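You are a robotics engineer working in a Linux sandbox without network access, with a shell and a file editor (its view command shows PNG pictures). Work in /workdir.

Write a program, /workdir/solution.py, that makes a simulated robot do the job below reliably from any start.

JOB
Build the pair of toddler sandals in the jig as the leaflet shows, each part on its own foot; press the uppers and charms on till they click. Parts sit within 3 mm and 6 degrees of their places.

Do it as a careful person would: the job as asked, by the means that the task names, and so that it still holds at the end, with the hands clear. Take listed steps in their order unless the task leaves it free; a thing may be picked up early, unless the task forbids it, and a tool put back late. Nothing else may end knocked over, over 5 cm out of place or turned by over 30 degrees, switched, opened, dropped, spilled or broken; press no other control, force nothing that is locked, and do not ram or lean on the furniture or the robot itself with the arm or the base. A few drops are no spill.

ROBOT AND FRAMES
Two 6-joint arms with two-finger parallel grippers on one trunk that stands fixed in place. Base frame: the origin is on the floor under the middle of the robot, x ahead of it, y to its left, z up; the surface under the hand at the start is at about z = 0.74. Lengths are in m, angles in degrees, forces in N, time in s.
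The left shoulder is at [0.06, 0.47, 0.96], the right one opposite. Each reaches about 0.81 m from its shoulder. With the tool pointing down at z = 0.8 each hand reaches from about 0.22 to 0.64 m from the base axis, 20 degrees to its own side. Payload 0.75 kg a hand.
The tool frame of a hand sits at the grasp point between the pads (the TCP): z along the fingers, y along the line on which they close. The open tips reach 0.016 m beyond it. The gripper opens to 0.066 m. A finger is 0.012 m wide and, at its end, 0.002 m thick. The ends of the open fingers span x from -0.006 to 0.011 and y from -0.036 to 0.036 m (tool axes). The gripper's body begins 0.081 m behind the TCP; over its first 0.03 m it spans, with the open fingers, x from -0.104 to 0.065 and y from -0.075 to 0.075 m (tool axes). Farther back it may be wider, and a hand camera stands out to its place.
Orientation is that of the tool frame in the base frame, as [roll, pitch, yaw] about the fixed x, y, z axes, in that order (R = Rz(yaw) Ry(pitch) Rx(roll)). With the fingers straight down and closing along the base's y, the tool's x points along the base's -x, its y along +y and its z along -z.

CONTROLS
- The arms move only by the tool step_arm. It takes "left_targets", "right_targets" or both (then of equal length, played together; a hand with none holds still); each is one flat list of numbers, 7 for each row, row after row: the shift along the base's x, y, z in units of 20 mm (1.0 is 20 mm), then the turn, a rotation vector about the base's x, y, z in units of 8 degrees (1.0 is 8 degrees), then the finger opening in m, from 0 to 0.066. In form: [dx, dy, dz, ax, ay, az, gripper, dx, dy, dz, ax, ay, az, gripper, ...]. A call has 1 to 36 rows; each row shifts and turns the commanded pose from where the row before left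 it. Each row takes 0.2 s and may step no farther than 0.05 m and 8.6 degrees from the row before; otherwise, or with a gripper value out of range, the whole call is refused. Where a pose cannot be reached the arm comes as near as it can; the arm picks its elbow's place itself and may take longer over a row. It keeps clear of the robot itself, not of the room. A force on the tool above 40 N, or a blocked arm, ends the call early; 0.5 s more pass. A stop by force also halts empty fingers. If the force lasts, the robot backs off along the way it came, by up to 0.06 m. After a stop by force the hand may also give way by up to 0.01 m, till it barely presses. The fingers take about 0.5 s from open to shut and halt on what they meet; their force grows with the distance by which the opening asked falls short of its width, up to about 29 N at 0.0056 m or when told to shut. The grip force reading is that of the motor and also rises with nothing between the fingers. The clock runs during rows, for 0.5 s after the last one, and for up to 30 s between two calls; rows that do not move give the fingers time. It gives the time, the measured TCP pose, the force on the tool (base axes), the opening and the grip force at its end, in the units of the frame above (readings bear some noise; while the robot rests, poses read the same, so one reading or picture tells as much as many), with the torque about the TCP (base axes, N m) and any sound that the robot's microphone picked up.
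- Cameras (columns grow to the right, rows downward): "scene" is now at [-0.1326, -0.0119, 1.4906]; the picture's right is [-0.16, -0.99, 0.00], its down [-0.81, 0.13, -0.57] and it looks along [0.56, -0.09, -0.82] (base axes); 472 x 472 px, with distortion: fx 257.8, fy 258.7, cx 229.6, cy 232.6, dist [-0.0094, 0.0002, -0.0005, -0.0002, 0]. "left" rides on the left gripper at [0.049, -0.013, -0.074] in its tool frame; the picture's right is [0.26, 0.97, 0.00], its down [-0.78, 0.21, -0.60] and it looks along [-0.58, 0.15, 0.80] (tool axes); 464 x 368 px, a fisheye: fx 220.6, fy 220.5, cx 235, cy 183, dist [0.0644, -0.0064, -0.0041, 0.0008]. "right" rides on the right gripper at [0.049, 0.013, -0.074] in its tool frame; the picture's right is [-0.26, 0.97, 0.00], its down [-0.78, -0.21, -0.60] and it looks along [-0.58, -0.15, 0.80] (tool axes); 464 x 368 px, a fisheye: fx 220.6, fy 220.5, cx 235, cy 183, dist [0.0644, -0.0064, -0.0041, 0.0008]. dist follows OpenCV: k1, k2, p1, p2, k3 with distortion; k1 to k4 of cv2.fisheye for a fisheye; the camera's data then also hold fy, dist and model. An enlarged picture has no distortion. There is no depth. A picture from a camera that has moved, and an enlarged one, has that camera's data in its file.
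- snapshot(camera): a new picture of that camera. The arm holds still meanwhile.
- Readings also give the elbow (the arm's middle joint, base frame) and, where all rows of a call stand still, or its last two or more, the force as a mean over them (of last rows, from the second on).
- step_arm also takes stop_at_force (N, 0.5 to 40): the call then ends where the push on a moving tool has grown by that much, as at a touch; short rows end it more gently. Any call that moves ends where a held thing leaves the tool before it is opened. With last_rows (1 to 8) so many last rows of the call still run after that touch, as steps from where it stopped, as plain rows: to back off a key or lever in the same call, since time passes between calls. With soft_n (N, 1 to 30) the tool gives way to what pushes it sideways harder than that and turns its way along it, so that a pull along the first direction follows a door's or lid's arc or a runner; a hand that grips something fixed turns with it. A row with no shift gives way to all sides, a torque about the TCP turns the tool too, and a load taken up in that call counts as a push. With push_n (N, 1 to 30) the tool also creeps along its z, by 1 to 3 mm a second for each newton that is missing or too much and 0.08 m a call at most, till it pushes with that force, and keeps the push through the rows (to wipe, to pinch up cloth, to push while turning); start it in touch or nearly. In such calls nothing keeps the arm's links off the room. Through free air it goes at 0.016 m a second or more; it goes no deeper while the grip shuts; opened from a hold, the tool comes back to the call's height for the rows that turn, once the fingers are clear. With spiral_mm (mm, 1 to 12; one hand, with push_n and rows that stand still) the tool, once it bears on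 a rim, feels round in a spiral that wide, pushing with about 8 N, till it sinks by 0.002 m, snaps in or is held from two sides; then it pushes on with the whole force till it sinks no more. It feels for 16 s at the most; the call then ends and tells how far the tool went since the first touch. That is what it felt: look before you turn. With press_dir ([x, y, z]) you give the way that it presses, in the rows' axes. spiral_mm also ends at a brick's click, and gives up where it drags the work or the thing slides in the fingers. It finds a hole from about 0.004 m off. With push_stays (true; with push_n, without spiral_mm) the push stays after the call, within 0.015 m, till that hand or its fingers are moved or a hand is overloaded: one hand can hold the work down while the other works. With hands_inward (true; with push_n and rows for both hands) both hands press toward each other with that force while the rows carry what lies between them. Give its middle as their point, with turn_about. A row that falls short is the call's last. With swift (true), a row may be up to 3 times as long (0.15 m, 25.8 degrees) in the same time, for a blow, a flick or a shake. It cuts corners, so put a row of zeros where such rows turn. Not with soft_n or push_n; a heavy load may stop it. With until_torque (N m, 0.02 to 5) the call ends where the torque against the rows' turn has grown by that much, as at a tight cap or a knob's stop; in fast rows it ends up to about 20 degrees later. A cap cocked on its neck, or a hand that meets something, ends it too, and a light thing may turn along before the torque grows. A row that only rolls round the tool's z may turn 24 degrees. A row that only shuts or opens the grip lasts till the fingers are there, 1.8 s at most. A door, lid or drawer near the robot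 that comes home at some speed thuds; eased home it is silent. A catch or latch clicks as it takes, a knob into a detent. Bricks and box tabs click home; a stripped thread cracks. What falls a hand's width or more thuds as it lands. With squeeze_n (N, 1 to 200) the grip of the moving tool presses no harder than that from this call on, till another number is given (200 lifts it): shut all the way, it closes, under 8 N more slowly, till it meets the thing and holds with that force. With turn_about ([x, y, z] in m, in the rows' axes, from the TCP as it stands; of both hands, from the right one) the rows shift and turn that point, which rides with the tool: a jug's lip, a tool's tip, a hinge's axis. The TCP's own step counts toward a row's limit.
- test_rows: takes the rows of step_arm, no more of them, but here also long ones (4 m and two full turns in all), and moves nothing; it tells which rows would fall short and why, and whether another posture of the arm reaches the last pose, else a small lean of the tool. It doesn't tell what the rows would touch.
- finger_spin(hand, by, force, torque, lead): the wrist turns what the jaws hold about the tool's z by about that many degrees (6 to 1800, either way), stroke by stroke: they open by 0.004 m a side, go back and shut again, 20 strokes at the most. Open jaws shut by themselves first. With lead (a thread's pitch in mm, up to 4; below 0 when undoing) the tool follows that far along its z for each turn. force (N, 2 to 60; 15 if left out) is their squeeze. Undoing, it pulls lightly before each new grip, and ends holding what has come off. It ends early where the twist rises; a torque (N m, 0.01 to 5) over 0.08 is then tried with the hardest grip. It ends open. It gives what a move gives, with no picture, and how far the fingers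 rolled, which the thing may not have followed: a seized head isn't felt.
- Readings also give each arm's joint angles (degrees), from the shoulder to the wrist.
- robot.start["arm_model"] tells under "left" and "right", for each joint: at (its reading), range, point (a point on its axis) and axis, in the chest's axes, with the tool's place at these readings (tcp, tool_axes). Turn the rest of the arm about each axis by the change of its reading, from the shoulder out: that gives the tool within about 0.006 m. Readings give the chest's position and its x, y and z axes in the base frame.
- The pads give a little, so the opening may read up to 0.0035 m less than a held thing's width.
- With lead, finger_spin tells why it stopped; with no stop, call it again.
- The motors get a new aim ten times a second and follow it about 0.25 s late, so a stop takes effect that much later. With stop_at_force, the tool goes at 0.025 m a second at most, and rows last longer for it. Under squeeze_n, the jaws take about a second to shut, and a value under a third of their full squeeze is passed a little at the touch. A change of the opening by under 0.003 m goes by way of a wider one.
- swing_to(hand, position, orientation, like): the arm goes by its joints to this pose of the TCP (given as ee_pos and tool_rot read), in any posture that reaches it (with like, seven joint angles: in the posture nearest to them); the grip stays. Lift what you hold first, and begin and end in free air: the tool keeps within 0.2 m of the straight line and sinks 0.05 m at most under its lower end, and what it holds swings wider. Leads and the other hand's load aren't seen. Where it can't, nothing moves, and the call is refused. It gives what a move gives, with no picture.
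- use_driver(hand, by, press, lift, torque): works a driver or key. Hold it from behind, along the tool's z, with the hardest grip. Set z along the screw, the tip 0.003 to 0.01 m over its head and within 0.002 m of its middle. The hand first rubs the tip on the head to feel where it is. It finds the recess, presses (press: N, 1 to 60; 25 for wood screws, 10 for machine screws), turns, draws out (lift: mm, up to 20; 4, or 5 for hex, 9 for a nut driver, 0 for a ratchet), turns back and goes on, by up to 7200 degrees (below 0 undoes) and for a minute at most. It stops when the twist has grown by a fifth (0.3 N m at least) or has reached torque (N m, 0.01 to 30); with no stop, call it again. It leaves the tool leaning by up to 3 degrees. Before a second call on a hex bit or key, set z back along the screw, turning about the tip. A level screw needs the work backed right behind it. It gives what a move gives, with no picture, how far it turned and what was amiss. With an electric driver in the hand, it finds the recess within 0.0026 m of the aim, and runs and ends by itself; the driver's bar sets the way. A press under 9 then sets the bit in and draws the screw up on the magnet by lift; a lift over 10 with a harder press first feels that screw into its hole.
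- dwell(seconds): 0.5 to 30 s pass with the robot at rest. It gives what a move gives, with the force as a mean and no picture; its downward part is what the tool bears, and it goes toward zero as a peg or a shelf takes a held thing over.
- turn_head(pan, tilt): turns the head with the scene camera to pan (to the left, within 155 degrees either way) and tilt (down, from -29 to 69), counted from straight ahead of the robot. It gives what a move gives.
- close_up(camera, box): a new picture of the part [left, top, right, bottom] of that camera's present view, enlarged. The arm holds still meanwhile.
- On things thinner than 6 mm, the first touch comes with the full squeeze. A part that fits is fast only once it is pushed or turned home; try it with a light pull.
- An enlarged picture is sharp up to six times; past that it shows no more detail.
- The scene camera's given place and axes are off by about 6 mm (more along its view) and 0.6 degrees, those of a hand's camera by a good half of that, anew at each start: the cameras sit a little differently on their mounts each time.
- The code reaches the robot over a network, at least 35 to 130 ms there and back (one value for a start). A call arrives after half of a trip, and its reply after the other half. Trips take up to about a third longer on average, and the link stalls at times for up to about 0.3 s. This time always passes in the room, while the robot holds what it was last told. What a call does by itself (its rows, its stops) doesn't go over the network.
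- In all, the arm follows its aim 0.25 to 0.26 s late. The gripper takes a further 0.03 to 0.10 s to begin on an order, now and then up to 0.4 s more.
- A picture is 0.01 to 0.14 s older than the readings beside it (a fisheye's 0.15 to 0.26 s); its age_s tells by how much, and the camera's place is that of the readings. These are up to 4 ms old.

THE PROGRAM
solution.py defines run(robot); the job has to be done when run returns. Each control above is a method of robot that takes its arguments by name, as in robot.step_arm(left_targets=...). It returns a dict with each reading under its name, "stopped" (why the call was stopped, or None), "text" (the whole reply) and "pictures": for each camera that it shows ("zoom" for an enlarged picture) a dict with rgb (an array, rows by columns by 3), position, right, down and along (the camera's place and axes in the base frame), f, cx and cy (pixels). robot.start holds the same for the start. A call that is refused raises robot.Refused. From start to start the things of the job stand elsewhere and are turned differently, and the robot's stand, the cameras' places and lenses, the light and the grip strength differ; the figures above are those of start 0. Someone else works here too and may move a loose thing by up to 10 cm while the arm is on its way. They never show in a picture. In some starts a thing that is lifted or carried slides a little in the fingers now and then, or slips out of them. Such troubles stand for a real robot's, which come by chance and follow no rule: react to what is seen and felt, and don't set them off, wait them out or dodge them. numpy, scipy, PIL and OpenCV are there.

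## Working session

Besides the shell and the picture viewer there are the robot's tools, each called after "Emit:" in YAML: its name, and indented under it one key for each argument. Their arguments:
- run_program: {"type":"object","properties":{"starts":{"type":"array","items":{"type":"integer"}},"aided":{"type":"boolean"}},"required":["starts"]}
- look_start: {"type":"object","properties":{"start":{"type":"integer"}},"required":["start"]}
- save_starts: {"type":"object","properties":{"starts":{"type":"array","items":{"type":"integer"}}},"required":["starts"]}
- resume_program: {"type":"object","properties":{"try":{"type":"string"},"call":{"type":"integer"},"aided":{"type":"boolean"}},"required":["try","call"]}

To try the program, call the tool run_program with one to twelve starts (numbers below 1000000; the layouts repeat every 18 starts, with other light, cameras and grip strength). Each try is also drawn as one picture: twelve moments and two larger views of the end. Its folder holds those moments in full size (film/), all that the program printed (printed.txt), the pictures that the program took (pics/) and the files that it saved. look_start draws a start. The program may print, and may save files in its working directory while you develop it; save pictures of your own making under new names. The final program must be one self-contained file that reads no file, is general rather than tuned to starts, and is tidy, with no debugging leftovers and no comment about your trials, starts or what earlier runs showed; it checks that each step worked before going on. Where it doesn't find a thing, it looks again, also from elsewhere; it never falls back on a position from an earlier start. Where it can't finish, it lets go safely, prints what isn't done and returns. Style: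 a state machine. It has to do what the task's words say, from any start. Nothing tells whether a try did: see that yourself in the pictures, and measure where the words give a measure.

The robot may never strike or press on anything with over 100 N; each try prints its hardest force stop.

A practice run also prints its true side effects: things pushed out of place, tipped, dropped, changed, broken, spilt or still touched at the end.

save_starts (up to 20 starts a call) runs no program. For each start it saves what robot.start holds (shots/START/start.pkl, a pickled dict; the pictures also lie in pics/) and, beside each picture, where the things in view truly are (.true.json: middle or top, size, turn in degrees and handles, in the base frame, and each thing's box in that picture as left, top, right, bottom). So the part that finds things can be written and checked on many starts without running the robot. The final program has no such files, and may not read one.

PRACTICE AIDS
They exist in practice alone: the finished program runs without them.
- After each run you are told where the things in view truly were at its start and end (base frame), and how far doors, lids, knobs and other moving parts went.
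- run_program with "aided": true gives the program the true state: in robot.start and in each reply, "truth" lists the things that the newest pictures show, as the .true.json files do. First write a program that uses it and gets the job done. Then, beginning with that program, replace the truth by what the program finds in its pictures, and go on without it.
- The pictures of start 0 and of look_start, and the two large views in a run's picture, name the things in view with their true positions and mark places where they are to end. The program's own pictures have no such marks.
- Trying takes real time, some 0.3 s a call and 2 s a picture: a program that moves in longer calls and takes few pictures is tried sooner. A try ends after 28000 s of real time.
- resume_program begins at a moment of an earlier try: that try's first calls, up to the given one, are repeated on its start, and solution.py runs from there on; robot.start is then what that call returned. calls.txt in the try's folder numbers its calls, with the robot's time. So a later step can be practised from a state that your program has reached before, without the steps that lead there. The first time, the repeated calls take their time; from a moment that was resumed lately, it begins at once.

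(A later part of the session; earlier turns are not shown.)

```bash
cd /workdir && cat src/90_job.py
```

```text
# ---------------------------------------------------------------- the job

# how far above the pose at which it is let go a part meets the pins, pegs, stud or rim that it has to pass
MOUTH = {'outsole': 0.009, 'midsole': 0.0228, 'footbed': 0.0148, **dict.fromkeys(UPPERS, 0.0068),
         **dict.fromkeys(CHARMS, 0.005), **dict.fromkeys(CUSHIONS, 0.0026)}
MOST_TRIES, MOST_MISHAPS = 24, 20


def hold_doubt(part, hold):
    """How far a picture may correct the pose of a part between the fingers. A small one hardly shows its depth and tilt."""
    if part.small:
        return np.diag(spread(2, 0.1, 0.1, 3 if part.kind in CUSHIONS else 15) ** 2)
    axes = block_diag(hold[:3, :3].T, hold[:3, :3].T)
    return axes @ np.diag(np.r_[3 * MM, 0.7 * MM, 2 * MM, np.radians([1.5, 3, 2 if part.kind in SOLES else 6])] ** 2) @ axes.T


def parking(arm):
    return pose((0.26, 0.62 * arm.side, 1.05), turn('y', 180))


class Job:
    """The state machine. Each state is a method that returns the next one, or None at the end."""

    def __init__(self, robot):
        self.robot, self.bench, self.ear = robot, Bench(robot), Ear()
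        self.arms = [Arm(robot, hand, self.ear) for hand in SIDES]
        self.part = self.leg = self.arm = None
        self.spots = []  # where a lost part is still to be looked for
        self.nudge = None  # the move that a cushion still has to make
        self.taken_at = None  # the tool's pose where it took the part up
        self.pressed_again = []
        self.unchecked = False  # the part hasn't been looked at since it was last touched
        self.mishaps, self.unsure = 0, False

    def run(self):
        state = self.prepare
        while state:
            try:
                state = state()
            except (Mishap, self.robot.Refused, ValueError) as mishap:
                print('stopped:', mishap)
                isinstance(mishap, ValueError) and traceback.print_exc(file=sys.stdout)  #LOG
                if isinstance(mishap, OutOfReach) and self.leg:
                    self.part.shunned.append((self.leg.arm, self.leg.grasp))
                self.mishaps += 1
                state = self.recover if self.mishaps < MOST_MISHAPS else self.give_up if self.mishaps < MOST_MISHAPS + 3 else None
        undone = [p.name for p in self.bench.parts if p.state != 'placed']
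        if self.unsure:
            undone.append('a part that popped may not have clicked again')
        print('not done: ' + ', '.join(undone) if undone else 'both sandals are built')

    # -- seeing

    def look(self, arm, focus=None, close=False):
        """Places the hand among the things round it by a picture, and finds how it holds its load.

        Gives the closest picture that it took, and the hand's pose."""
        view = arm.snapshot()
        expected = eye, _, doubt = arm.expect()
        parts = [p for p in self.bench.known() if p is self.bench.jig or np.linalg.norm(p.middle() - eye[:3, 3]) < 0.2 + p.mesh.radius]
        bodies = {p: Body(p.mesh, p.T, p.doubt(p is focus)) for p in parts}
        if arm.held:
            bodies[arm.held] = Body(arm.held.mesh, arm.hold, arm.hold_doubt, carried=True)
        subject = arm.held or focus
        scene = [*bodies.values(), arm.fingers()]
        sigma = np.sqrt(np.diag(doubt))
        blur = 220 * (sigma[:3].max() / 0.15 + sigma[3:].max())
        if blur > 3.5:
            eye = aim(view, eye, [Body(b.mesh, b.T, carried=b.carried, mute=b.carried) for b in scene], int(min(3 * blur, 70)))
        eye, covariance = fit([view], eye, doubt, scene, (14, 9, 6, 4, 2.5) if blur > 3.5 else (7, 4, 2.5))
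        pictures = [view]
        if subject in bodies:
            body = bodies[subject]
            if close or subject.small:
                middle = apply(eye, body.middle()) if body.carried else body.middle()
                pictures.append(arm.zoom(view, eye, middle, min(subject.mesh.radius + 0.016, 0.07)))
            others = [Body(b.mesh, b.T, carried=b.carried, mute=True) for b in scene if b is not body]
            searched = True
            if body.carried and body.support < 0.55:
                refind_held(pictures, eye, body, others)
            elif subject.state == 'loose' and subject.kind not in SOLES and (not subject.examined or body.support < 0.55):
                subject = self.examine(pictures[-1], eye, subject, bodies, others)
            else:
                searched = False
            if searched or len(pictures) > 1:
                eye, covariance = fit(pictures, eye, doubt, scene, (10, 7, 4, 2.5))
            carrier = eye if body.carried else np.eye(4)
            if subject.kind in CUSHIONS and subject.state != 'placed' and tilt_of(carrier @ body.T) < 8:
                traced, share = trace_cushion(pictures[-1], eye, subject.kind, carrier @ body.T, arm.fingers())
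                if share > 0.35:
                    body.T = inverse(carrier) @ traced
        self.log_look(arm, pictures, expected, eye, bodies, subject, blur)  #LOG
        if subject not in bodies or bodies[subject].carried or bodies[subject].support > 0.4:
            arm.learn(expected, eye, covariance)
        for part, body in bodies.items():
            part.support = body.support
            if body.support > 0.4 and body.carried:
                arm.hold = body.T
            elif body.support > 0.4:
                part.T = body.T
        return pictures[-1], eye

    def examine(self, picture, eye, part, bodies, others):
        """Tells afresh from close by how a part lies and which foot it is for; gives the part that it turns out to be."""
        body = bodies[part]
        twins = [part] + [p for p in self.bench.known() if p.kind == part.kind and p.shape != part.shape and not (p.examined or part.fallen)]
        terrain = Terrain(self.bench, without=[part]) if part.fallen else None
        found = {p: identify(picture, eye, *p.shape, body.middle(), 0.012, others, terrain) for p in twins}
        best = max(twins, key=lambda p: found[p].score + 0.03 * (p is part) if found[p] else 0)
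        self.log('examine', part.name, {p.name: b and (round(b.score, 2), b.askew, round(tilt_of(b.T))) for p, b in found.items()}, found[best] and self.off(inverse(part.T) @ found[best].T))  #LOG
        if found[best] is None or found[best].support < 0.4:
            return part
        if best is not part:
            part.T = best.T
            bodies.pop(best, None)
            bodies[best] = bodies.pop(part)
        T = found[best].T
        if best.fallen and best.kind in CHARMS and (face_down(picture, eye, T) if tilt_of(T) < 45 else T[:3, 2] @ best.T[:3, 2] < 0):
            T = T @ pose(UP * THICK * MM, turn('y', 180))  # its outline doesn't tell its face from its back
        best.T, best.askew, best.examined = T, found[best].askew, True
        body.__init__(best.mesh, best.T, best.doubt(True))
        return best

    # -- moving

    def travel(self, arm, T):
        """Takes a hand through free air, in an arc that clears what stands on the table; gently where it carries a part."""
        terrain = Terrain(self.bench)
        hand = np.r_[HAND_BODY, fingers_at(arm.opening)[::5]]
        if arm.held:
            hand = np.r_[hand, apply(arm.hold, arm.held.mesh.cloud(4 * MM)[0])]
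        start, end = arm.q, arm.joints_for(T)
        if not leeway(end) > 0.7:
            raise OutOfReach('a pose is out of reach')
        n = int(max(np.abs(end - start) / ((5, 5, 5, 10, 10, 12) if arm.held else (9, 9, 9, 16, 16, 18)))) + 3
        shares = np.linspace(0, 1, n + 1)
        shares = (shares + (1 - np.cos(np.pi * shares)) / 2) / 2
        direct = start + shares[:, None] * (end - start)
        tools = np.array([tool_at(arm.side, q) for q in direct])
        offset = (1 - shares)[:, None] * (arm.tool() - tools[0])[:3, 3] + shares[:, None] * (T - tools[-1])[:3, 3]
        best, room = direct, -np.inf
        for back, rise in [(0, 0), (0, 0.02), (0, 0.05), (0.04, 0.02), (0.04, 0.06), (0, 0.1), (0.09, 0.04), (0.09, 0.1), (0.15, 0.1)]:
            arc = tools.copy()
            arc[:, :3, 3] += np.sqrt(np.abs(np.sin(np.pi * shares)))[:, None] * (-back, 0, rise)
            path = joints_at(arm.side, arc)
            if ((path > LOWEST - 4) & (path < HIGHEST + 2.5)).all():
                clear = terrain.headroom(hand @ arc[:, :3, :3].transpose(0, 2, 1) + (arc[:, :3, 3] + offset)[:, None], 12)
                if clear[1:-1].min() > room:
                    best, room = path, clear[1:-1].min()
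                if room > min(clear[0], clear[-1], 0.03) - 0.002:
                    break
        if room < 0.02:  #LOG
            self.log('travel', arm.hand, n, 'room', round(room, 3), back, rise)  #LOG
        arm.lag = np.zeros(6)
        arm.follow([*best[1:], end], swift=True)
        distance, angle = gap(arm.tool(), T)
        if distance > 0.025 or angle > 3:
            raise Mishap('the hand has not got where it was sent')

    def park(self, arm):
        if not arm.parked:
            self.arm = arm
            arm.opening = WIDEST
            self.travel(arm, parking(arm))
            arm.parked = True

    def use(self, arm):
        for other in self.arms:
            if other is not arm:
                self.park(other)
        self.arm, arm.parked = arm, False

    def reach(self, plan, opening):
        """Brings a hand over a planned touch; tells whether there is one."""
        if plan:
            arm, tool, _ = plan
            self.use(arm)
            arm.opening = opening
            self.travel(arm, above(tool, HOVER))
        return bool(plan)

    def peek(self, point):
        """Brings a hand's camera over a point; tells whether one can get there."""
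        spots = [(np.r_[point[:2], TABLE + 0.055] - (back, 0, 0), 40 * back) for back in (0, 0.04, 0.08)]
        return self.reach(plan_touch(self.bench, self.arms, spots), WIDEST)

    # -- keeping track

    def target(self):
        """The tool's pose at which the part in the hand is where this leg ends."""
        goal = self.leg.goal
        if self.leg.final:
            goal = min(self.bench.seats(self.part), key=lambda T: gap(T, self.leg.goal)[1])
        return goal @ inverse(self.arm.hold)

    def height(self):
        """How far the hand is above the end of this leg."""
        return self.arm.over(self.target())

    def held_as_planned(self):
        if self.arm.width < 0.5 * self.leg.grasp.width:
            raise Mishap('the hand is empty')
        distance, angle = gap(self.leg.grasp.T, inverse(self.arm.hold))
        return distance < 0.004 and angle < 7 and self.arm.reaches(self.target())

    def gone_in(self):
        mouth = MOUTH[self.part.kind]
        return self.ear.clicked or self.height() < mouth - min(0.003, 0.6 * mouth)

    def all_fast(self):
        """Tells whether the part in the hand has clicked, and nothing has come undone."""
        return self.ear.clicked and self.ear.holding > len(self.bench.fastened())

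    def come_undone(self):
        """After a pop that no snap has made good: the next fastened part to press again, the nearest first."""
        fastened = self.bench.fastened()
        if self.ear.holding < len(fastened):
            suspects = [p for p in fastened if p not in self.pressed_again]
            if suspects:
                near = (self.pressed_again or [self.part])[0].last_seen
                self.pressed_again.append(min(suspects, key=lambda p: np.linalg.norm((p.T[:3, 3] - near)[:2]) + 0.01 * p.small))
                return self.pressed_again[-1]
            self.unsure = True
        self.ear.holding, self.pressed_again = len(fastened), []
        return None

    def clears(self, poses, reach):
        """Turns to a loose part that crowds the present one at some poses, with a leg that takes it away; tells whether there is one."""
        points = np.concatenate([apply(T, self.part.mesh.cloud(8 * MM)[0]) for T in poses])
        for other in self.bench.crowding(self.part, points, reach):
            self.bench.blocked = list(points[::10])
            self.leg = plan_righting(self.bench, self.arms, other)
            self.log('CLEAR', other.name, self.leg and self.leg.route)  #LOG
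            if self.leg:
                self.part, other.last_seen = other, other.middle()
                return True
        return False

    def unhand(self):
        """Notes that the part has left the hand where this leg ends."""
        part, arm = self.part, self.arm
        T = self.target() @ arm.hold
        part.T, part.state = (self.bench.seat_near(part, T), 'placed') if self.leg.final else (T, 'loose')
        part.fallen = part.askew = not self.leg.final and (part.askew or not self.leg.upright())
        part.examined, part.last_seen, arm.held = not part.fallen, part.T[:3, 3], None
        self.unchecked = True

    # -- states: getting ready

    def prepare(self):
        for arm in self.arms:
            self.arm = arm
            arm.swing(pose((0.33, 0.40 * arm.side, 0.93), turn('y', 180)))
            arm.calibrate()
            arm.opening = WIDEST
            arm.swing(parking(arm))
            arm.parked = True
        return self.survey

    def survey(self):
        views = (0, 52), (0, 42), (15, 58), (-15, 58)
        return self.orient if any(self.bench.survey(pan, tilt) for pan, tilt in views) else None

    def orient(self):
        """Each hand looks at the jig, to learn how far its readings are off."""
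        for arm in self.arms:
            self.use(arm)
            x, y = self.bench.jig.T[:2, 3]
            for height, heading in ((0.16, -25), (0.11, -60)):
                R = turn('z', 180 + heading * arm.side) @ turn('y', 200)
                self.travel(arm, pose((x - 0.05, y * 0.5 + 0.1 * arm.side, TABLE + height), R))
                self.look(arm)
        return self.choose

    def choose(self):
        """Takes up the leaflet's next step and plans the first leg of its part's way."""
        self.part = part = self.come_undone() or self.bench.due()
        if part is None or part.state == 'loose' and part.tries >= MOST_TRIES:
            return self.finish
        part.tries += 1
        if part.T is None or self.bench.blocked:
            return self.search
        part.last_seen = part.middle()
        if part.state == 'loose' and part.misses > 1 and self.clears([part.T], 0.006):  # another part may hide it
            return self.approach
        self.leg = plan_righting(self.bench, self.arms, part) if part.toppled() else Route(self.bench, self.arms, part).first_leg()
        self.log('CHOOSE', part.name, self.leg and self.leg.route)  #LOG
        return self.approach if self.leg else self.choose if part.state == 'placed' else self.make_way

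    def make_way(self):
        """There is no way for the part. Where loose parts are to blame, one of them is laid elsewhere first."""
        part = self.part
        if part.toppled():
            stops = [part.T]
        else:
            leg = Route(self.bench, self.arms, part, ignored=self.bench.loose()).first_leg()
< truncated lines 299-381 >
...""Sets the fingertips on something at a pose, and makes a move (in the room's axes) while they bear on it."""
        arm = self.arm
        arm.settle(above(tool, 0.008), 1.2 * MM)
        arm.lower(tool, 0.005)
        arm.press(force)
        self.log('stroke', arm.force, (arm.tool() - tool)[:3, 3] / MM)  #LOG
        start = arm.tool()
        arm.rub([blend(start, move @ start, min(share, 1)) for share in np.linspace(0, 1.2, 19)[1:]], force)
        self.log('stroked', arm.force, (arm.tool() - tool)[:3, 3] / MM, yaw_of(arm.tool() @ inverse(start)), yaw_of(move))  #LOG

    # -- states: picking up

    def approach(self):
        part, leg = self.part, self.leg
        self.use(leg.arm)
        arm, planned = self.arm, part.T
        arm.opening = leg.wide
        self.travel(arm, above(part.T @ leg.grasp.T, HOVER))
        self.look(arm, part)
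        distance, angle = gap(planned, part.T)
        if distance > 0.008 or angle > 8:
            return self.choose
        return self.grasp if part.support > 0.4 else self.lose

    def grasp(self):
        part, leg, arm = self.part, self.leg, self.arm
        height, planned = 0.022 if part.kind in UPPERS else 0.012, part.T
        arm.line(above(part.T @ leg.grasp.T, height))
        self.look(arm, part)
        distance, angle = gap(planned, part.T)
        if part.support < 0.4 or distance > 0.008 or angle > 20:
            arm.rise(HOVER - height)
            return self.lose if part.support < 0.4 else self.choose
        tool = part.T @ leg.grasp.T
        if arm.miss(above(tool, height)) > 1.2 * MM:
            arm.settle(above(tool, height), 1.2 * MM)
        arm.settle(tool, 1.2 * MM, height_counts=1.4 if part.kind in CUSHIONS else 0.5)
        if part.kind in CUSHIONS and arm.over(tool) > 0.5 * MM:  # a pinch on its rounded upper edge would shoot it off
            arm.line(above(tool, -0.4 * MM))
        self.log('at grasp', round(arm.over(tool) / MM, 1), self.off(inverse(tool) @ arm.tool()), arm.force)  #LOG
        arm.hold, self.taken_at = inverse(arm.tool()) @ part.T, arm.tool()
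        if not leg.upright():
            part.shunned.append((arm, leg.grasp))
        if part.kind in CUSHIONS:
            arm.grip(0, squeeze=6)
        arm.grip(0)
        self.log('gripped', arm.width, round(leg.grasp.width, 4), arm.reply[arm.hand + '_grasp_force'])  #LOG
        if abs(arm.width - leg.grasp.width) > min(0.004, 0.75 * leg.grasp.width):
            arm.grip(leg.wide)
            arm.rise(HOVER)
            return self.lose
        self.ear.clicked = part.state == 'placed'
        arm.held, part.state, arm.hold_doubt = part, 'held', hold_doubt(part, arm.hold)
        if self.ear.clicked:
            return self.press
        arm.rise(HOVER)
        return self.carry

    # -- states: putting down

    def carry(self):
        arm = self.arm
        self.travel(arm, above(self.target(), HOVER))
        self.look(arm)
        if not self.held_as_planned():
            return self.replan
        return self.align if self.leg.final else self.set_down

    def replan(self):
        """The part has shifted in the fingers or doesn't go home: plans its way anew, or lays it down as it can."""
        part, arm = self.part, self.arm
        part.tries += 1
        if self.leg.failures > 1 or part.tries > 7:
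            part.shunned.append((arm, self.leg.grasp))
        grasp, leg = Grasp(inverse(arm.hold), arm.width), None
        if part.tries < MOST_TRIES and self.leg.upright() and part is self.bench.due():
            leg = Route(self.bench, self.arms, part, (arm, grasp)).first_leg()
        if leg is None and part.tries < MOST_TRIES + 4:
            terrain = Terrain(self.bench)
            leg = lay_down(terrain, arm, part, grasp, open_spots(self.bench, terrain, part), np.inf)
        self.log('REPLAN', leg and leg.route)  #LOG
        self.leg = leg or self.leg
        return self.carry if leg else self.put_back

    def set_down(self):
        """Lowers the part onto the table. Where something is in the way, it is taken elsewhere."""
        arm, target = self.arm, self.target()
        arm.line(above(target, 0.008))
        if self.height() < 0.018:
            arm.line(target, step=0.004)
            if self.height() > 0.003:
                arm.press(5)
        self.log('set down', (arm.tool() - target)[:3, 3] / MM, arm.force)  #LOG
        if self.height() < 0.006:
            return self.release
        self.bench.blocked.append(apply(self.leg.goal, self.part.mesh.middle))
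        arm.rise(HOVER)
        return self.replan

    def put_back(self):
        """Lowers a part for which there is no way on to where it was taken up, and lets go."""
        arm, part = self.arm, self.part
        self.travel(arm, above(self.taken_at, HOVER))
        room = Terrain(self.bench).headroom(apply(arm.tool() @ arm.hold, part.mesh.vertices), 1)
        arm.lower(above(arm.tool(), -min(room, HOVER)), 0.01)
        arm.grip(arm.width + 0.01)
        part.state, part.fallen, part.T, part.last_seen, arm.held = 'loose', True, None, arm.tool()[:3, 3], None
        arm.rise(HOVER)
        return self.search

    def align(self):
        arm, mouth = self.arm, MOUTH[self.part.kind]
        arm.line(above(self.target(), mouth + 0.004))
        self.look(arm, close=True)
        if not self.held_as_planned():
            arm.rise(HOVER)
            return self.replan
        arm.settle(above(self.target(), mouth + 0.002), 0.7 * MM)
        return self.insert

    def insert(self):
        """Lowers the part past what it has to pass, and feels for the way where it doesn't go in."""
        arm, kind = self.arm, self.part.kind
        mouth = MOUTH[kind]
        for radius in np.array([0, 2, 3.2]) * MM * (1 + 0.3 * min(self.leg.failures, 1)):
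            target = self.target()
            if kind in CUSHIONS and not radius:  # its hole is too shallow to tell by feel that it missed
                arm.line(above(target, mouth - MM), step=0.003)
                continue
            if radius:
                arm.wiggle(target, radius, 3.5, until=None if kind in CUSHIONS else self.gone_in)
                self.log('wiggled', (arm.tool() - above(target, mouth))[:3, 3] / MM, arm.force, self.ear.clicked)  #LOG
                if self.gone_in() and kind not in CUSHIONS:
                    found = shifted(target, 0.6 * (arm.tool() - target)[:3, 3] * (1, 1, 0))
                    arm.hold = inverse(found) @ target @ arm.hold
            if not self.ear.clicked:
                arm.line(above(self.target(), max(mouth - 0.006, -0.002)), step=0.003)
                self.log('probed', (arm.tool() - above(target, mouth))[:3, 3] / MM, arm.force, self.ear.clicked)  #LOG
            if self.gone_in():
                return self.press if kind in CLICKING else self.lay
        return self.back_off

    def lay(self):
        """Takes a sole or a cushion the rest of the way down."""
        arm, target = self.arm, self.target()
        arm.lower(target, 0.009)
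        self.log('lowered', (arm.tool() - target)[:3, 3] / MM, arm.force)  #LOG
        if self.part.kind in CUSHIONS:
            return self.square
        arm.press(6)
        if self.height() > 0.002:
            arm.wiggle(target, 1.5 * MM, 6, until=lambda: self.height() < 0.0015)
        self.log('press 6', (arm.tool() - target)[:3, 3] / MM, arm.force)  #LOG
        if self.height() > 0.007:
            return self.back_off
        arm.press(2)
        return self.release

    def square(self):
        """Turns back a cushion that the hole's wall has turned between the fingers."""
        arm = self.arm
        self.look(arm)
        self.log('SQUARE', yaw_of(self.target() @ inverse(arm.tool())), (arm.tool() - self.target())[:3, 3] / MM)  #LOG
        if abs(yaw_of(self.target() @ inverse(arm.tool()))) > 2:
            arm.line(self.target(), step=0.004)
            self.log('squared', yaw_of(self.target() @ inverse(arm.tool())), (arm.tool() - self.target())[:3, 3] / MM, arm.force)  #LOG
        return self.release

    def press(self):
        """Presses an upper or a charm on, harder and harder, till it clicks."""
        arm, target = self.arm, self.target()
        for force in (5, 10, 16, 22):
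            if force == 16 and not self.ear.clicked:
                arm.wiggle(target, 1.5 * MM, 7, until=lambda: self.ear.clicked)
            if not self.all_fast():
                arm.press(force)
                self.log('press', force, (arm.tool() - target)[:3, 3] / MM, arm.force, arm.width, self.ear.clicked, self.ear.holding)  #LOG
        if not self.ear.clicked:
            return self.back_off
        # an upper that has popped under its charm clicks again when the opening fingers come down on it
        arm.press(12 if self.part.kind in CHARMS and not self.all_fast() else 4)
        return self.release

    def back_off(self):
        """The part doesn't go home: lifts it off for a new look, and the second time for another hold."""
        arm, leg = self.arm, self.leg
        self.part.tries += 1
        leg.failures += 1
        self.log('BACK OFF', leg.failures)  #LOG
        arm.line(above(self.target(), HOVER), step=0.008)
        return self.carry if leg.failures < 2 else self.replan

    def release(self):
        self.unhand()
        self.arm.grip(self.leg.ajar)
        self.arm.rise(HOVER)
        return self.inspect

    # -- states: checking

    def inspect(self):
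        """Looks at the part that was let go. One that isn't home counts as loose again."""
        part, self.unchecked = self.part, False
        if self.arm.parked and not self.peek(part.middle()):
            part.state = 'loose'
            return self.lose
        seat = part.T
        picture, eye = self.look(self.arm, part, close=True)
        off = inverse(seat) @ part.T
        self.log('INSPECT', part.name, part.state, self.off(off), round(part.support, 2), self.ear.clicked, self.ear.holding)  #LOG
        if part.state == 'loose':
            return self.choose if part.support > 0.4 else self.lose
        if part.kind in CUSHIONS:
            seat = self.bench.seat_near(part, seat)
            hole, rim, side = overlap(picture, eye, part.kind, seat)
            traced, share = trace_sunk(picture, eye, part.kind, seat, self.arm.fingers())
            yaw = wrap(yaw_of(inverse(seat) @ traced), 180)
            caught = rim > 0.05 or share < 0.3 or gap(seat, traced)[0] > 1.8 * MM
            self.log('overlap', round(hole, 2), round(rim, 2), side, 'yaw', round(yaw, 1), round(share, 2), gap(seat, traced)[0] / MM, self.vs_truth(part, seat))  #LOG
            home, off = hole > 0.3, np.eye(4)
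            if home and (caught or abs(yaw) > 4.5) and part.faults < 12:
                twist_back = seat @ flat(0, 0, 0, np.clip(-1.5 * yaw, -40, 40)) @ inverse(seat)
                twisting = abs(yaw) > 4.5 and (not caught or part.faults % 2)  # one that is wedged askew looks much like one that has caught
                part.T, self.nudge = seat, twist_back if twisting else pose(-0.003 * side)
                return self.tamp
        elif part.kind in SOLES:
            shift = apply(off, part.mesh.vertices) - part.mesh.vertices
            proud, aside, tolerance = shift[:, 2].max(), np.linalg.norm(shift[:, :2].mean(0)), (3.5 + 0.5 * part.faults) * MM
            home = part.support > 0.5 and max(proud, aside) < tolerance
            if not home and part.support > 0.7:
                part.faults += 1
                if aside < tolerance and part.faults % 2:
                    return self.pat
                part.state, part.askew = 'loose', True
                return self.choose
        else:
            home = self.ear.clicked
        if home:
            part.T, part.fallen, part.askew = seat @ flat(*off[:2, 3], 0, yaw_of(off)), False, False
            return self.choose
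        part.faults += 1
        part.state, part.fallen, part.T, self.spots = 'loose', True, None, [part.last_seen]
        return self.scout

    def pat(self):
        """Pushes down a sole that has stuck on its way, where it stands highest."""
        part, self.unchecked = self.part, True
        spots = apply(part.T, np.array([(0, y, THICK) for y in (64, 0, -22, -72)]) * MM)
        plan = plan_touch(self.bench, self.arms, [(spot, -spot[2] / MM) for spot in spots])
        part.T = self.bench.seat_near(part, part.T)
        if self.reach(plan, TOUCHING):
            arm, tool, still = plan
            self.stroke(tool, still, 10)
            arm.rise(HOVER)
            self.peek(part.middle())
        return self.inspect

    def tamp(self):
        """Rubs a cushion that has caught on the rim into its hole, or turns one that lies askew in it."""
        part, self.unchecked = self.part, True
        part.faults += 1
        twisting = bool(yaw_of(self.nudge))
        opening = TWISTING[part.kind] if twisting else TOUCHING
        top = apply(inverse(self.nudge) @ part.T, UP * THICK * MM)
        plan = plan_touch(self.bench, self.arms, [(top, 0)], lambda arm: [self.nudge], 0, opening)
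        if self.reach(plan, opening):
            arm, tool, _ = plan
            self.look(arm)
            self.stroke(tool, self.nudge, 15 if twisting else 5)
            if not twisting:
                arm.wiggle(self.nudge @ tool, 2.5 * MM, 5)
            arm.rise(HOVER)
            self.peek(part.middle())
        return self.inspect

    # -- states: endings

    def recover(self):
        """After a stop: rises, gives the arm a known command again and finds out what became of the part."""
        arm, part = self.arm, self.part
        if self.bench.jig.T is None:
            return self.prepare
        stop = arm.tool()
        if arm.held and self.ear.clicked:  # lifting it would pull the sandal out of the jig
            self.unhand()
            arm.grip(self.leg.ajar)
        with suppress(OutOfReach):
            arm.send([above(arm.command, height) for height in np.linspace(0.01, HOVER, 6)])
        if arm.held and arm.width < 0.5 * self.leg.grasp.width:
            placed = self.leg.final and np.linalg.norm((stop - self.target())[:2, 3]) < 0.015
            self.unhand()
            if not placed:
                part.state, part.fallen, part.T, part.last_seen = 'loose', True, None, stop[:3, 3]
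        arm.parked = False
        if arm.held:  # it stays over the table with its load
            arm.swing(tool_at(arm.side, arm.command_for(arm.q, 0)))
            self.bench.blocked.append(apply(self.leg.goal, part.mesh.middle))
            return self.replan
        self.park(arm)
        arm.swing(parking(arm))
        return self.inspect if self.unchecked and part.state == 'placed' else self.search

    def give_up(self):
        if self.arm.held:
            self.put_back()
        return self.finish

    def finish(self):
        for arm in self.arms:
            self.park(arm)
        return None


def run(robot):
    Job(robot).run()
```

```bash
cd /workdir && sed -n 288,385p src/90_job.py
```

```text
        self.leg = plan_righting(self.bench, self.arms, part) if part.toppled() else Route(self.bench, self.arms, part).first_leg()
        self.log('CHOOSE', part.name, self.leg and self.leg.route)  #LOG
        return self.approach if self.leg else self.choose if part.state == 'placed' else self.make_way

    def make_way(self):
        """There is no way for the part. Where loose parts are to blame, one of them is laid elsewhere first."""
        part = self.part
        if part.toppled():
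            stops = [part.T]
        else:
            leg = Route(self.bench, self.arms, part, ignored=self.bench.loose()).first_leg()
            stops = leg.stops if leg else []
        if stops and self.clears(stops, 0.02):
            return self.approach
        return self.lose if part.kind in UPPERS else self.drag

    # -- states: finding a part again

    def lose(self):
        """The part isn't where or as it was thought to be. When that happens again, it may have fallen."""
        part = self.part
        if part.state == 'placed':
            return self.choose
        part.misses += 1
        part.T, part.fallen = None, part.fallen or part.misses > 1
        return self.search

    def search(self):
        bench, part = self.bench, self.part
        for arm in self.arms:
            self.park(arm)
        tiles = bench.tiles()
        bench.refresh(tiles)
        self.log('SEARCH missing', [p.name for p in self.bench.parts if p.T is None])  #LOG
        if part is None or part.T is not None:
            return self.choose
        self.spots = [point for tile, _ in tiles for point in bench.traces(tile, bench.eye, part)]
        self.spots += [part.last_seen] * (part.last_seen is not None)
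        if part.misses > 2 or not self.spots:
            self.spots += [np.array([x, y, TABLE]) for y in np.linspace(-0.5, 0.5, 6) for x in (0.32, 0.55)]
        part.misses += 1
        return self.scout

    def scout(self):
        """Looks from close by for a part that may have fallen over, or onto something."""
        bench, part = self.bench, self.part
        if not self.spots:
            return self.choose
        self.log('SCOUT', part.name, self.spots[0], len(self.spots))  #LOG
        if not self.peek(self.spots.pop(0)):
            return self.scout
        arm, radius = self.arm, part.mesh.radius
        view, eye = self.look(arm)
        for point in bench.traces(view, eye, part):
            picture = view if part.kind in SOLES else arm.zoom(view, eye, point, 1.7 * radius + 0.015)
            if part.kind in CUSHIONS and part.faults < 12 and self.found_in_hole(picture, eye, point):
                return self.inspect if self.peek(self.part.middle()) else self.choose
            others = bench.screens(point, 2 * radius + 0.04) + [arm.fingers()]
            body = identify(picture, eye, *part.shape, point, 0.01 + 0.7 * radius, others, Terrain(bench))
            self.log_scout(picture, eye, point, body)  #LOG
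            twins = [p.middle() for p in bench.known() if p.kind == part.kind]
            if (body and body.score > max(0.55, 0.7 - 0.05 * part.misses)
                    and all(np.linalg.norm(body.middle() - twin) > 0.4 * radius for twin in twins)):
                part.T, part.askew, part.fallen, part.examined = body.T, body.askew, True, False
                return self.choose
        return self.scout

    def found_in_hole(self, picture, eye, point):
        """Tells whether the lost cushion has fallen into its own hole, or into that of its twin, whose place it then takes."""
        part = self.part
        for twin in self.bench.parts:
            seat = self.bench.seat(twin) if twin.kind == part.kind and twin.state == 'loose' else None
            if seat is not None and np.linalg.norm((point - seat[:3, 3])[:2]) < 0.04 and overlap(picture, eye, part.kind, seat)[0] > 0.6:
                part.T, part.fallen = twin.T, twin.fallen
                twin.T, twin.state, twin.last_seen, self.part = seat, 'placed', seat[:3, 3], twin
                return True
        return False

    def drag(self):
        """Draws a flat part that no grasp reaches nearer, under the fingertips."""
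        part, plan = self.part, plan_drag(self.bench, self.arms, self.part)
        planned = part.T
        if not self.reach(plan, TOUCHING):
            return self.approach if self.clears([part.T], 0.05) else self.lose
        arm, tool, pull = plan
        self.look(arm, part)
        if part.support > 0.4 and gap(planned, part.T)[0] < 0.008:
            self.stroke(part.T @ inverse(planned) @ tool, pull, 5)
            arm.rise(HOVER)
        part.T = None
        return self.search

    def stroke(self, tool, move, force):
        """Sets the fingertips on something at a pose, and makes a move (in the room's axes) while they bear on it."""
        arm = self.arm
        arm.settle(above(tool, 0.008), 1.2 * MM)
        arm.lower(tool, 0.005)
        arm.press(force)
```

```bash
cd /workdir && cat src/80_plan.py
```

```text
# ---------------------------------------------------------------- room for the hand

def box_points(x, y, z, spacing):
    """Points (m) on the faces of a box given in mm."""
    grid = np.stack(np.meshgrid(*[np.linspace(a, b, int((b - a) / spacing) + 2) for a, b in (x, y, z)], indexing='ij'), -1)
    outer = np.ones(grid.shape[:3], bool)
    outer[1:-1, 1:-1, 1:-1] = False
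    return grid[outer] * MM


# the gripper's rail, camera, bracket and wrist in the tool's axes
HAND_BODY = np.concatenate([box_points((-24, 22), (-75, 75), (-111, -80), 10), box_points((20, 66), (-32, 32), (-100, -60), 10),
                            box_points((-104, -24), (-30, 30), (-150, -106), 10), box_points((-35, 35), (-35, 35), (-235, -111), 20)])


def finger_points():
    """Points on the edges of one shut finger, closest at its tip."""
    sections = finger_sections(0)[0]
    back = np.r_[0:14:1.5, 14:40:2.5, 40:97:5]
    rings = np.array([[np.interp(back, sections[0, 0, 2] - sections[:, 0, 2], sections[:, k, i]) for i in range(3)] for k in range(4)])
    return np.concatenate([subdivide(corners, 6) for corners in rings.transpose(2, 0, 1)]) * MM


FINGER = finger_points()


def fingers_at(opening):
    one = FINGER + (0, opening / 2, 0)
    return np.r_[one, one * (1, -1, 1)]


class Terrain:
    """The height of everything round the table, in cells of a millimetre, also grown by some margins."""

    CORNER, CELLS = np.array([-0.1, -1.0]), (1200, 2000)
    MARGINS = (1, 2, 3, 5)

    def __init__(self, bench, without=()):
        height = np.full(self.CELLS, TABLE, np.float32)
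        for part in bench.known():
            if part not in without:
                points = apply(part.T, part.mesh.cloud(0.7 * MM)[0])
                np.maximum.at(height, self.cells(points), points[:, 2])
        for outline, top in bench.furniture():
            cv2.fillConvexPoly(height, np.array(self.cells(outline)[::-1], np.int32).T.copy(), top)
        self.height = {r: cv2.dilate(height, cv2.getStructuringElement(cv2.MORPH_ELLIPSE, (2 * r + 1,) * 2)) for r in self.MARGINS}
        self.height[12] = cv2.dilate(height, np.ones((21, 21), np.uint8))

    def cells(self, points):
        index = np.clip(((points[..., :2] - self.CORNER) / MM).astype(int), 0, np.subtract(self.CELLS, 1))
        return index[..., 0], index[..., 1]

    def under(self, points, margin=1):
        return self.height[margin][self.cells(points)]

    def headroom(self, points, margin):
        return (points[..., 2] - self.under(points, margin)).min(-1)

    def finger_room(self, tool, opening):
        """The margin (mm) that the fingers keep at a pose and on their way straight down to it."""
        points = apply(tool, fingers_at(opening))
        return max([0] + [r for r in self.MARGINS if self.headroom(points, r) > 0.3 * MM])

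    def body_room(self, side, tool):
        """How far the gripper's body and the forearm stay above things."""
        q = joints_at(side, tool)
        elbow = SHOULDER * (1, side, 1) + UPPER_ARM * (turn('z', -side * q[0]) @ turn('y', q[1] + CRANK))[:, 2]
        axis = np.linspace(tool[:3, 3] - HAND * tool[:3, 2], elbow, 12)[:-3]
        forearm = (axis[:, None] + ring(oval((0, 0), 0.04, n=8), -0.035)).reshape(-1, 3)
        return self.headroom(np.r_[apply(tool, HAND_BODY), forearm], 12)


# ---------------------------------------------------------------- grasps

LEANS = (-30, -15, 0, 12, 22, 30, 36, 42)  # of the tool about its closing line; above zero the camera gets overhead
LOWEST = np.array([-168, -90, 27, -150, 14, -170])
HIGHEST = np.array([168, 67, 150, 150, 118, 170])


def pinch(middle, angle, lean, tip):
    """The tool's pose with its fingertips either side of a point, closing in some direction, their ends at a height."""
    R = turn('z', angle - 90) @ turn('y', 180 + lean)
    points = FINGER @ R.T
    points = points[points[:, 2] < points[:, 2].min() + 0.004]
    touch = points.mean(0) - R[:, 1] * (points.mean(0) @ R[:, 1])
    return pose((middle[0] - touch[0], middle[1] - touch[1], tip - points[:, 2].min()), R)


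class Grasp:
    """The tool's pose in a part's axes, and the part's width between the fingers."""

    def __init__(self, T, width, cost=0.0):
        self.T, self.width, self.cost = T, width, cost

    def fouls(self, mesh):
        """Tells whether the fingers would meet the part anywhere but near their tips."""
        x, y, z = (apply(inverse(self.T), mesh.cloud(1.5 * MM)[0]) / MM).T
        sections = np.reshape(S['finger'], (-1, 5))[::-1]
        back, front, inner, outer = (np.interp(z, sections[:, 0], column) for column in sections.T[1:])
        out = np.abs(y) - self.width / MM / 2
        return ((z < 16.5) & (x > back - 1) & (x < front + 1) & (out > inner + 0.8 - np.clip(4 - z, 0, 15) / 10) & (out < outer + 6)).any()


def span(points, through, angle, low, high):
    """The middle and the width of what two fingertips meet of some points along a line, between two heights."""
    R = turn('z', angle)[:2, :2]
    along, aside = ((points[:, :2] - through) @ R).T
    along = along[(np.abs(aside) < 0.005) & (points[:, 2] > low) & (points[:, 2] < high)]
    if not len(along):
        return through, 0.0
    return through + R[:, 0] * (along.max() + along.min()) / 2, along.max() - along.min()


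def grip_lines(kind):
    """Lines along which the fingers may close: a point (mm), a direction, the tips' height (mm) and a cost."""
    if kind in SOLES:  # a sole tends to slide in the grip towards its waist
        return [(-2, -27, 2, 1.5, 0), (-2, -23, 2, 1.5, 0.5), (-2, -19, 2, 1.5, 1.5), (-2, -37, 2, 1.5, 1.5), (-2, -58, 0, 1.5, 4)]
    if kind in CUSHIONS:  # near its long axis an oval tends to turn in the grip
        return [(0, 0, angle, 3.3, 0.6 * abs(np.sin(np.radians(angle)))) for angle in range(0, 180, 15)]
    if kind in UPPERS:
        return [{'toe cap': (0, -3.45, 3, 2, 0), 'heel cup': (0, -2, 0, 6, 0), 'strap': (1.15, -0.35, -4, 2, 0)}[kind]]
    # a charm lies stillest between the fingers where it is narrowest
    mesh = mesh_for(kind, 'L')
    middle = mesh.middle[:2] * (kind == 'heart')
    angles = np.arange(0, 180, 6)
    widths = np.array([span(mesh.cloud(0.7 * MM)[0], middle, angle, 0, 1)[1] for angle in angles])
    return [(*(middle / MM), angle, 1.5, 1.5 * (width - widths.min()) / MM) for angle, width in zip(angles, widths)]


@lru_cache(maxsize=None)
def grasps_for(kind, foot):
    """An upper may also be taken with one finger higher than the other, which gives the arm more reach."""
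    mesh, mirror = mesh_for(kind, foot), 1 if foot == 'L' else -1
    grasps, leans = [], (22, 28, 34) if kind in CUSHIONS else LEANS
    for roll in (0, -9, 9) if kind in UPPERS else (0,):
        rolled = pose(R=turn('y', roll))
        points = apply(rolled, mesh.cloud(0.7 * MM)[0])
        for x, y, angle, tip, cost in grip_lines(kind):
            tip = (tip + 0.5 * abs(roll)) * MM
            middle, width = span(points, np.array([x * mirror, y]) * MM, angle * mirror, tip, tip + 6 * MM)
            grasps += [Grasp(inverse(rolled) @ pinch(middle, angle * mirror + about, lean, tip), width,
                             cost + 0.8 * abs(roll) + ((lean - 26) / 22) ** 2) for about in (0, 180) for lean in leans]
    return [grasp for grasp in grasps if grasp.width < WIDEST - 0.004 and not grasp.fouls(mesh)]


def strain(side, tools):
    """The cost of the arm's posture at some poses and just above them; infinite where it can't get there."""
    cost = 0
    for rise in (0, HOVER):
        raised = tools.copy()
        raised[..., 2, 3] += rise
        q = joints_at(side, raised)
        room = np.minimum(q - LOWEST, HIGHEST - q)
        cost = cost + np.where((room > 0).all(-1), (np.clip(1 - room / (15, 15, 25, 60, 20, 15), 0, 1) ** 2).sum(-1), np.inf)
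    return cost


class Leg:
    """One carrying of a part: by which arm, in which grasp, with which openings and to where."""

    def __init__(self, arm, grasp, wide, ajar, goal, final):
        self.arm, self.grasp, self.wide, self.ajar, self.goal, self.final = arm, grasp, wide, ajar, goal, final
        self.failures = 0
        self.stops = []  # the poses at which the part is taken up, on this leg and those that follow

    def upright(self):
        return tilt_of(self.goal) < 1


def clearance_cost(terrain, arm, tool, width, slack):
    """The cost of a tight fit of the hand at a pose, and the best opening there."""
    body = terrain.body_room(arm.side, tool)
    if not (body > 0.006 and arm.reaches(tool)):
        return np.inf, 0
    options = [(min(terrain.finger_room(tool, opening), (opening - width) / 2 / MM + slack), opening)
               for opening in np.minimum(width + np.array([5, 7, 10]) * MM, WIDEST)]
    room, opening = max(options)
    return (np.inf if room < 1 else 10 / room ** 2) + max(0, 1 - body / 0.025) * 2, opening


def resting_places(bench, terrain, part, tight=False):
    """Poses on free table at which a part can be set down on its way. Tight ones are sought only where both hands reach."""
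    margin, step, side = (5, 0.006, 0.21) if tight else (12, 0.015, 0.54)
    grid = np.mgrid[0.25:0.62:step, -side:side + MM:step].reshape(2, -1).T
    for point in bench.blocked:
        grid = grid[np.linalg.norm(grid - point[:2], axis=1) > 0.07]
    hull = cv2.convexHull(np.float32(part.mesh.vertices[:, :2]))[:, 0]
    outline = ring(cv2.approxPolyDP(hull, 0.001, True)[:, 0], 0) - part.mesh.middle * (1, 1, 0)
    outline = np.concatenate([subdivide(outline, 3) * k for k in (1, 0.6, 0.2)]) + UP * (TABLE + 0.001)
    places = []
    for yaw in np.arange(0, KINDS[part.kind][1], (20 if part.mesh.radius > 0.03 else 45) / (2 if tight else 1)):
        R = turn('z', yaw)
        points = outline @ R.T + ring(grid, 0)[:, None]
        clear = terrain.headroom(points, margin) > 0
        free = grid[clear][depth_inside(bench.table, points[clear, :, :2]).min(1) > 1.6 * margin * MM]
        _, first = np.unique(np.round(free / np.where(np.abs(free[:, 1:]) < 0.25, 0.04, 0.1)), axis=0, return_index=True)
        places += [lying(part.mesh, xy, R) for xy in free[first]]
    return np.array(places).reshape(-1, 4, 4)


class Route:
    """The cheapest way to bring a part to one of some poses, with rests on the table where one grasp won't do.

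    Holds are pairs of an arm and a grasp. Room for the hand is checked only where a cheap route needs it."""

    REST = 6

    def __init__(self, bench, arms, part, held=None, ignored=()):
        """`held` is the hold in which the part is already, if it is in a hand. `ignored` parts are thought away."""
        self.bench, self.part = bench, part
        self.holds = [(arm, grasp) for arm in arms for grasp in grasps_for(*part.shape)] + [held] * bool(held)
        self.terrain = Terrain(bench, without=[part, *ignored])
        self.places = np.concatenate([[part.T], bench.seats(part)])
        self.ends = len(self.places)
        self.cost, self.openings, self.screened = self.price(self.places), {}, set()
        for shunned_arm, shunned_grasp in part.shunned:
            self.cost[[arm is shunned_arm and gap(grasp.T, shunned_grasp.T)[1] < 20 for arm, grasp in self.holds], 1:] += 9
        if held:
            self.cost[:-1, 0], self.cost[-1, 0] = np.inf, 0
            self.openings[len(self.holds) - 1, 0] = WIDEST

    def price(self, places):
        tools = np.array([grasp.T for _, grasp in self.holds])[:, None]
        sides = np.array([arm.side for arm, _ in self.holds])
        cost = np.zeros((len(tools), len(places)), np.float32)
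        for chunk in np.array_split(np.arange(len(tools)), 1 + cost.size // 50000):
            for side in np.unique(sides[chunk]):
                rows = chunk[sides[chunk] == side]
                cost[rows] = strain(side, places @ tools[rows])
        return cost + np.float32([[grasp.cost / 2 + 0.5] for _, grasp in self.holds])

    def check(self, hold, place):
        arm, grasp = self.holds[hold]
        if hold not in self.screened and place >= self.ends:
            self.screened.add(hold)
            points = apply(grasp.T, HAND_BODY[::7]) @ self.places[self.ends:, :3, :3].transpose(0, 2, 1) + self.places[self.ends:, None, :3, 3]
            self.cost[hold, self.ends:][self.terrain.headroom(points, 12) < 0.006] = np.inf
        extra, self.openings[hold, place] = clearance_cost(self.terrain, arm, self.places[place] @ grasp.T, grasp.width,
                                                           2 if 0 < place < self.ends else 0)
        self.cost[hold, place] += extra - 0.5

    def cheapest(self, most_rests):
        """The cost of the best route as far as it is known, and its steps as pairs of a hold and a place."""
        cost, ends = self.cost, self.ends
        to_go, onward = [cost[:, 1:ends].min(1)], []
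        for _ in range(most_rests):
            onward.append(cost[:, ends:] + to_go[-1][:, None])
            to_go.append((cost[:, ends:] + onward[-1].min(0)).min(1) + self.REST)
        totals = np.array(to_go) + cost[:, 0]
        rests, hold = np.unravel_index(totals.argmin(), totals.shape)
        steps = [(hold, 0)]
        for ahead in onward[:rests][::-1]:
            place = (cost[hold, ends:] + ahead.min(0)).argmin()
            steps += [(hold, ends + place), (ahead[:, place].argmin(), ends + place)]
            hold = steps[-1][0]
        return totals.min(), steps + [(hold, 1 + cost[hold, 1:ends].argmin())]

    def settle(self, most_rests):
        for attempt in range(400):
            total, steps = self.cheapest(most_rests)
            if not np.isfinite(total):
                break
            for step in steps:
                if step not in self.openings:
                    self.check(*step)
            checked = sum(self.cost[step] for step in steps) + self.REST * (len(steps) // 2 - 1)
            if checked < total + 0.02 * attempt + 0.01:
                return checked, steps
        return np.inf, None

    def first_leg(self):
        for step in zip(*np.nonzero(np.isfinite(self.cost))):
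            if step[1] == 0 and step not in self.openings:
                self.check(*step)
        best = self.settle(0)
        for tight in (False, True):
            if best[0] > (6 if tight else 1) * self.REST + 2 and np.isfinite(self.cost[:, 0]).any():
                rests = resting_places(self.bench, self.terrain, self.part, tight)
                self.places, self.cost = np.concatenate([self.places, rests]), np.c_[self.cost, self.price(rests) + 2 * tight]
                self.screened.clear()
                for most_rests in (1, 2) if len(rests) else ():
                    if best[0] > self.REST * most_rests + 2:
                        best = min(best, self.settle(most_rests), key=lambda route: route[0])
        steps = best[1]
        if steps is None:
            return None
        (hold, _), (_, place) = steps[:2]
        leg = Leg(*self.holds[hold], self.openings[steps[0]], self.openings[steps[1]], self.places[place], place < self.ends)
        leg.stops = [self.places[place] for _, place in steps[::2]]
        leg.total, leg.route = best[0], [(self.holds[h][0].hand, round(np.degrees(np.arcsin(self.holds[h][1].T[2, 0]))), round(float(self.cost[h, p]), 1), np.round(self.places[p][:2, 3], 2).tolist(), round(self.holds[h][1].width / MM)) for h, p in steps]  #LOG
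        return leg


# ---------------------------------------------------------------- righting what has fallen or slid

SWINGS = (-42, -36, -30, -15, 0, 15, 30, 36, 42)  # the leans between which a hand turns a part


def lies_in(part, grasp, most_tilt):
    """The ways in which a hand that closes level can lay a part so that it ends under some tilt, each with a cost; the best first."""
    lies = [turn('y', 180 + lean) @ grasp.T[:3, :3].T for lean in SWINGS]
    ends = [tumble(*part.shape, R) for R in lies]
    return sorted(((tilt / 10 + fall / 0.002 + tilt_of(R) / 50, R) for R, (tilt, fall) in zip(lies, ends) if tilt < most_tilt),
                  key=lambda lie: lie[0])


def closing_lines(part):
    """The middle, direction, width and cost of lines along which the fingers can take a fallen part from outside."""
    cloud, mirror = part.mesh.cloud(0.7 * MM)[0], 1 if part.shape[1] == 'L' else -1
    for x, y, angle, tip, cost in grip_lines(part.kind)[::3 if part.small else 1]:
        middle, width = span(cloud, np.array([x * mirror, y]) * MM, angle * mirror, tip * MM, (tip + 6) * MM)
        yield apply(part.T, np.r_[middle, (tip + 3) * MM]), part.T[:3, :3] @ turn('z', angle * mirror)[:, 0], width, cost / 2
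    points = apply(part.T, cloud)
    height = (points[:, 2].min() + points[:, 2].max()) / 2
    for angle in range(0, 180, 10):
        middle, width = span(points, part.middle()[:2], angle, height - 4 * MM, height + 4 * MM)
        if width > max(5 * MM, 0.8 * span(points, part.middle()[:2], angle, 0, np.inf)[1]):
            yield np.r_[middle, height], turn('z', angle)[:, 0], width, 1 + width / 0.006


def grasp_round(part, middle, direction, lean):
    """The grasp along a closing line, clear of the floor and centred on all that gets between the pads."""
    points = apply(part.T, part.mesh.cloud(MM)[0])
    ahead = np.cross(direction, UP) / np.linalg.norm(direction[:2])
    tool = pose(middle, np.c_[ahead, direction, np.cross(ahead, direction)]) @ pinch((0, 0), 90, lean, -4 * MM)
    tool = above(tool, max(0, points[:, 2].min() + 1.5 * MM - apply(tool, fingers_at(min(2 * part.mesh.radius, WIDEST)))[:, 2].min()))
    x, y, z = apply(inverse(tool), points).T
    y = y[(x > -0.005) & (x < 0.01) & (z > 0) & (z < 0.015)]
    return Grasp(inverse(part.T) @ tool @ pose((0, (y.max() + y.min()) / 2, 0)), np.ptp(y)) if len(y) else None


def plan_righting(bench, arms, part):
    """A leg that lays a fallen part on free table, turned as near upright as the hand can lean."""
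    terrain, most_tilt, options = Terrain(bench, without=[part]), max(tilt_of(part.T) - 35, 20), []
    for (middle, direction, width, cost), sign, lean in product(closing_lines(part), (1, -1), SWINGS):
        grasp = abs(direction[2]) < 0.6 and grasp_round(part, middle, sign * direction, lean)
        lies = grasp and width - 0.003 < grasp.width < WIDEST - 0.003 and lies_in(part, grasp, most_tilt)
        if lies:
            tried = sum(gap(grasp.T, other.T)[1] < 20 for _, other in part.shunned)
            options.append((cost + lies[0][0] + abs(lean) / 40 + 2 * abs(direction[2]) + 2 * tried, grasp))
    spots = None
    for (_, grasp), arm in product(sorted(options, key=lambda option: option[0]), arms):
        if np.isfinite(strain(arm.side, part.T @ grasp.T)) and not grasp.fouls(part.mesh):
            cost, wide = clearance_cost(terrain, arm, part.T @ grasp.T, grasp.width, 0)
            if np.isfinite(cost):
                spots = open_spots(bench, terrain, part) if spots is None else spots
                leg = lay_down(terrain, arm, part, grasp, spots, most_tilt)
                if leg:
                    leg.wide = wide
                    return leg
    return None


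def open_spots(bench, terrain, part):
    """Points on free table, each with a cost that is lower where a part has more room to tumble."""
    spots = np.unique(np.round(resting_places(bench, terrain, part)[:, :2] @ np.r_[part.mesh.middle, 1], 3), axis=0)
    round_it = ring(oval((0, 0), part.mesh.radius + 0.02, n=24), TABLE + MM) + ring(spots, 0)[:, None]
    cramped = (terrain.under(round_it, 12) > TABLE + MM) | (depth_inside(bench.table, round_it[..., :2]) < 0.04)
    return list(zip(spots, 4 * cramped.mean(1)))


def lay_down(terrain, arm, part, grasp, spots, most_tilt):
    """A leg that ends with a part on one of some spots, as near upright as its grasp allows."""
    ajar, outline = min(grasp.width + 0.02, WIDEST), part.mesh.cloud(4 * MM)[0]
    for _, R in lies_in(part, grasp, most_tilt) if spots else ():
        origin = lying(part.mesh, (0, 0), R)
        origin = above(origin, max(0, TABLE + MM - apply(origin @ grasp.T, fingers_at(ajar))[:, 2].min()))
        goals = np.array([flat(*xy, 0, yaw) @ origin for xy, _ in spots for yaw in range(0, 360, 30)])
        cost = strain(arm.side, goals @ grasp.T) + np.repeat([cramped for _, cramped in spots], 12)
        for goal in goals[np.argsort(cost)[:min(60, np.isfinite(cost).sum())]]:
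            tool = goal @ grasp.T
            if (terrain.headroom(apply(goal, outline), 12) > -MM and terrain.finger_room(tool, ajar) > 2
                    and terrain.body_room(arm.side, tool) > 0.008 and arm.reaches(tool)):
                leg = Leg(arm, grasp, WIDEST, ajar, goal, False)
                leg.route = ['righting', arm.hand, round(tilt_of(part.T)), round(tilt_of(goal)), goal[:2, 3], round(float(grasp.width), 4)]  #LOG
                return leg
    return None


# ---------------------------------------------------------------- touches

TOUCHING = 0.01  # the opening at which the fingertips touch a thing
TWISTING = {'ball cushion': 0.016, 'heel cushion': 0.012}  # and that at which they turn a cushion in its hole


def plan_touch(bench, arms, spots, moves=lambda arm: [np.eye(4)], best_lean=26, opening=TOUCHING):
    """An arm, a pose of its fingertips on one of some spots, and one of the moves that it may make from there.

    `spots` are pairs of a point and a cost; `moves` gives them for an arm, and the one that leads most to it is best."""
    terrain, options, first = Terrain(bench), [], spots[0][0]
    poses = [(pinch(spot, angle, lean, spot[2]), cost + ((lean - best_lean) / 30) ** 2)
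             for spot, cost in spots for angle in range(0, 360, 20) for lean in LEANS]
    tools, costs = map(np.array, zip(*poses))
    for arm in arms:
        inward = (SHOULDER * (1, arm.side, 1) - first) * (1, 1, 0)
        for move in moves(arm):
            gain = (apply(move, first) - first) @ inward / np.linalg.norm(inward)
            cost = costs + strain(arm.side, tools) + strain(arm.side, move @ tools) - 40 * gain
            options += [(c, arm, tool, move) for c, tool in zip(cost, tools) if np.isfinite(c)]
    for _, arm, tool, move in sorted(options, key=lambda option: option[0]):
        way = [blend(tool, move @ tool, share) for share in (0, 0.3, 0.6, 1)]
        if (terrain.headroom(apply(tool, fingers_at(opening)), 3) > -MM
                and all(terrain.body_room(arm.side, T) > 0.008 and arm.reaches(T) for T in way)):
            return arm, tool, move
    return None


def plan_drag(bench, arms, part):
    """A touch that draws a flat part over free table towards an arm."""
    others = Terrain(bench, without=[part])
    outline = apply(part.T, part.mesh.cloud(8 * MM)[0]) * (1, 1, 0) + UP * (TABLE + MM)

    def pulls(arm):
        inward = (SHOULDER * (1, arm.side, 1) - part.middle()) * (1, 1, 0)
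        for veer, length in product(range(-60, 61, 20), (0.04, 0.07, 0.1)):
            pull = turn('z', veer) @ inward * length / np.linalg.norm(inward)
            swept = np.concatenate([outline + share * pull for share in (0.3, 0.6, 1)])
            if others.headroom(swept, 12) > 0 and depth_inside(bench.table, swept[:, :2]).min() > 0.01:
                yield pose(pull)

    along = (6, 62, -10, -30, -72) if part.kind in SOLES else (0,)
    return plan_touch(bench, arms, [(apply(part.T, np.array([0, y, THICK]) * MM), abs(y) / 60) for y in along], pulls)
```

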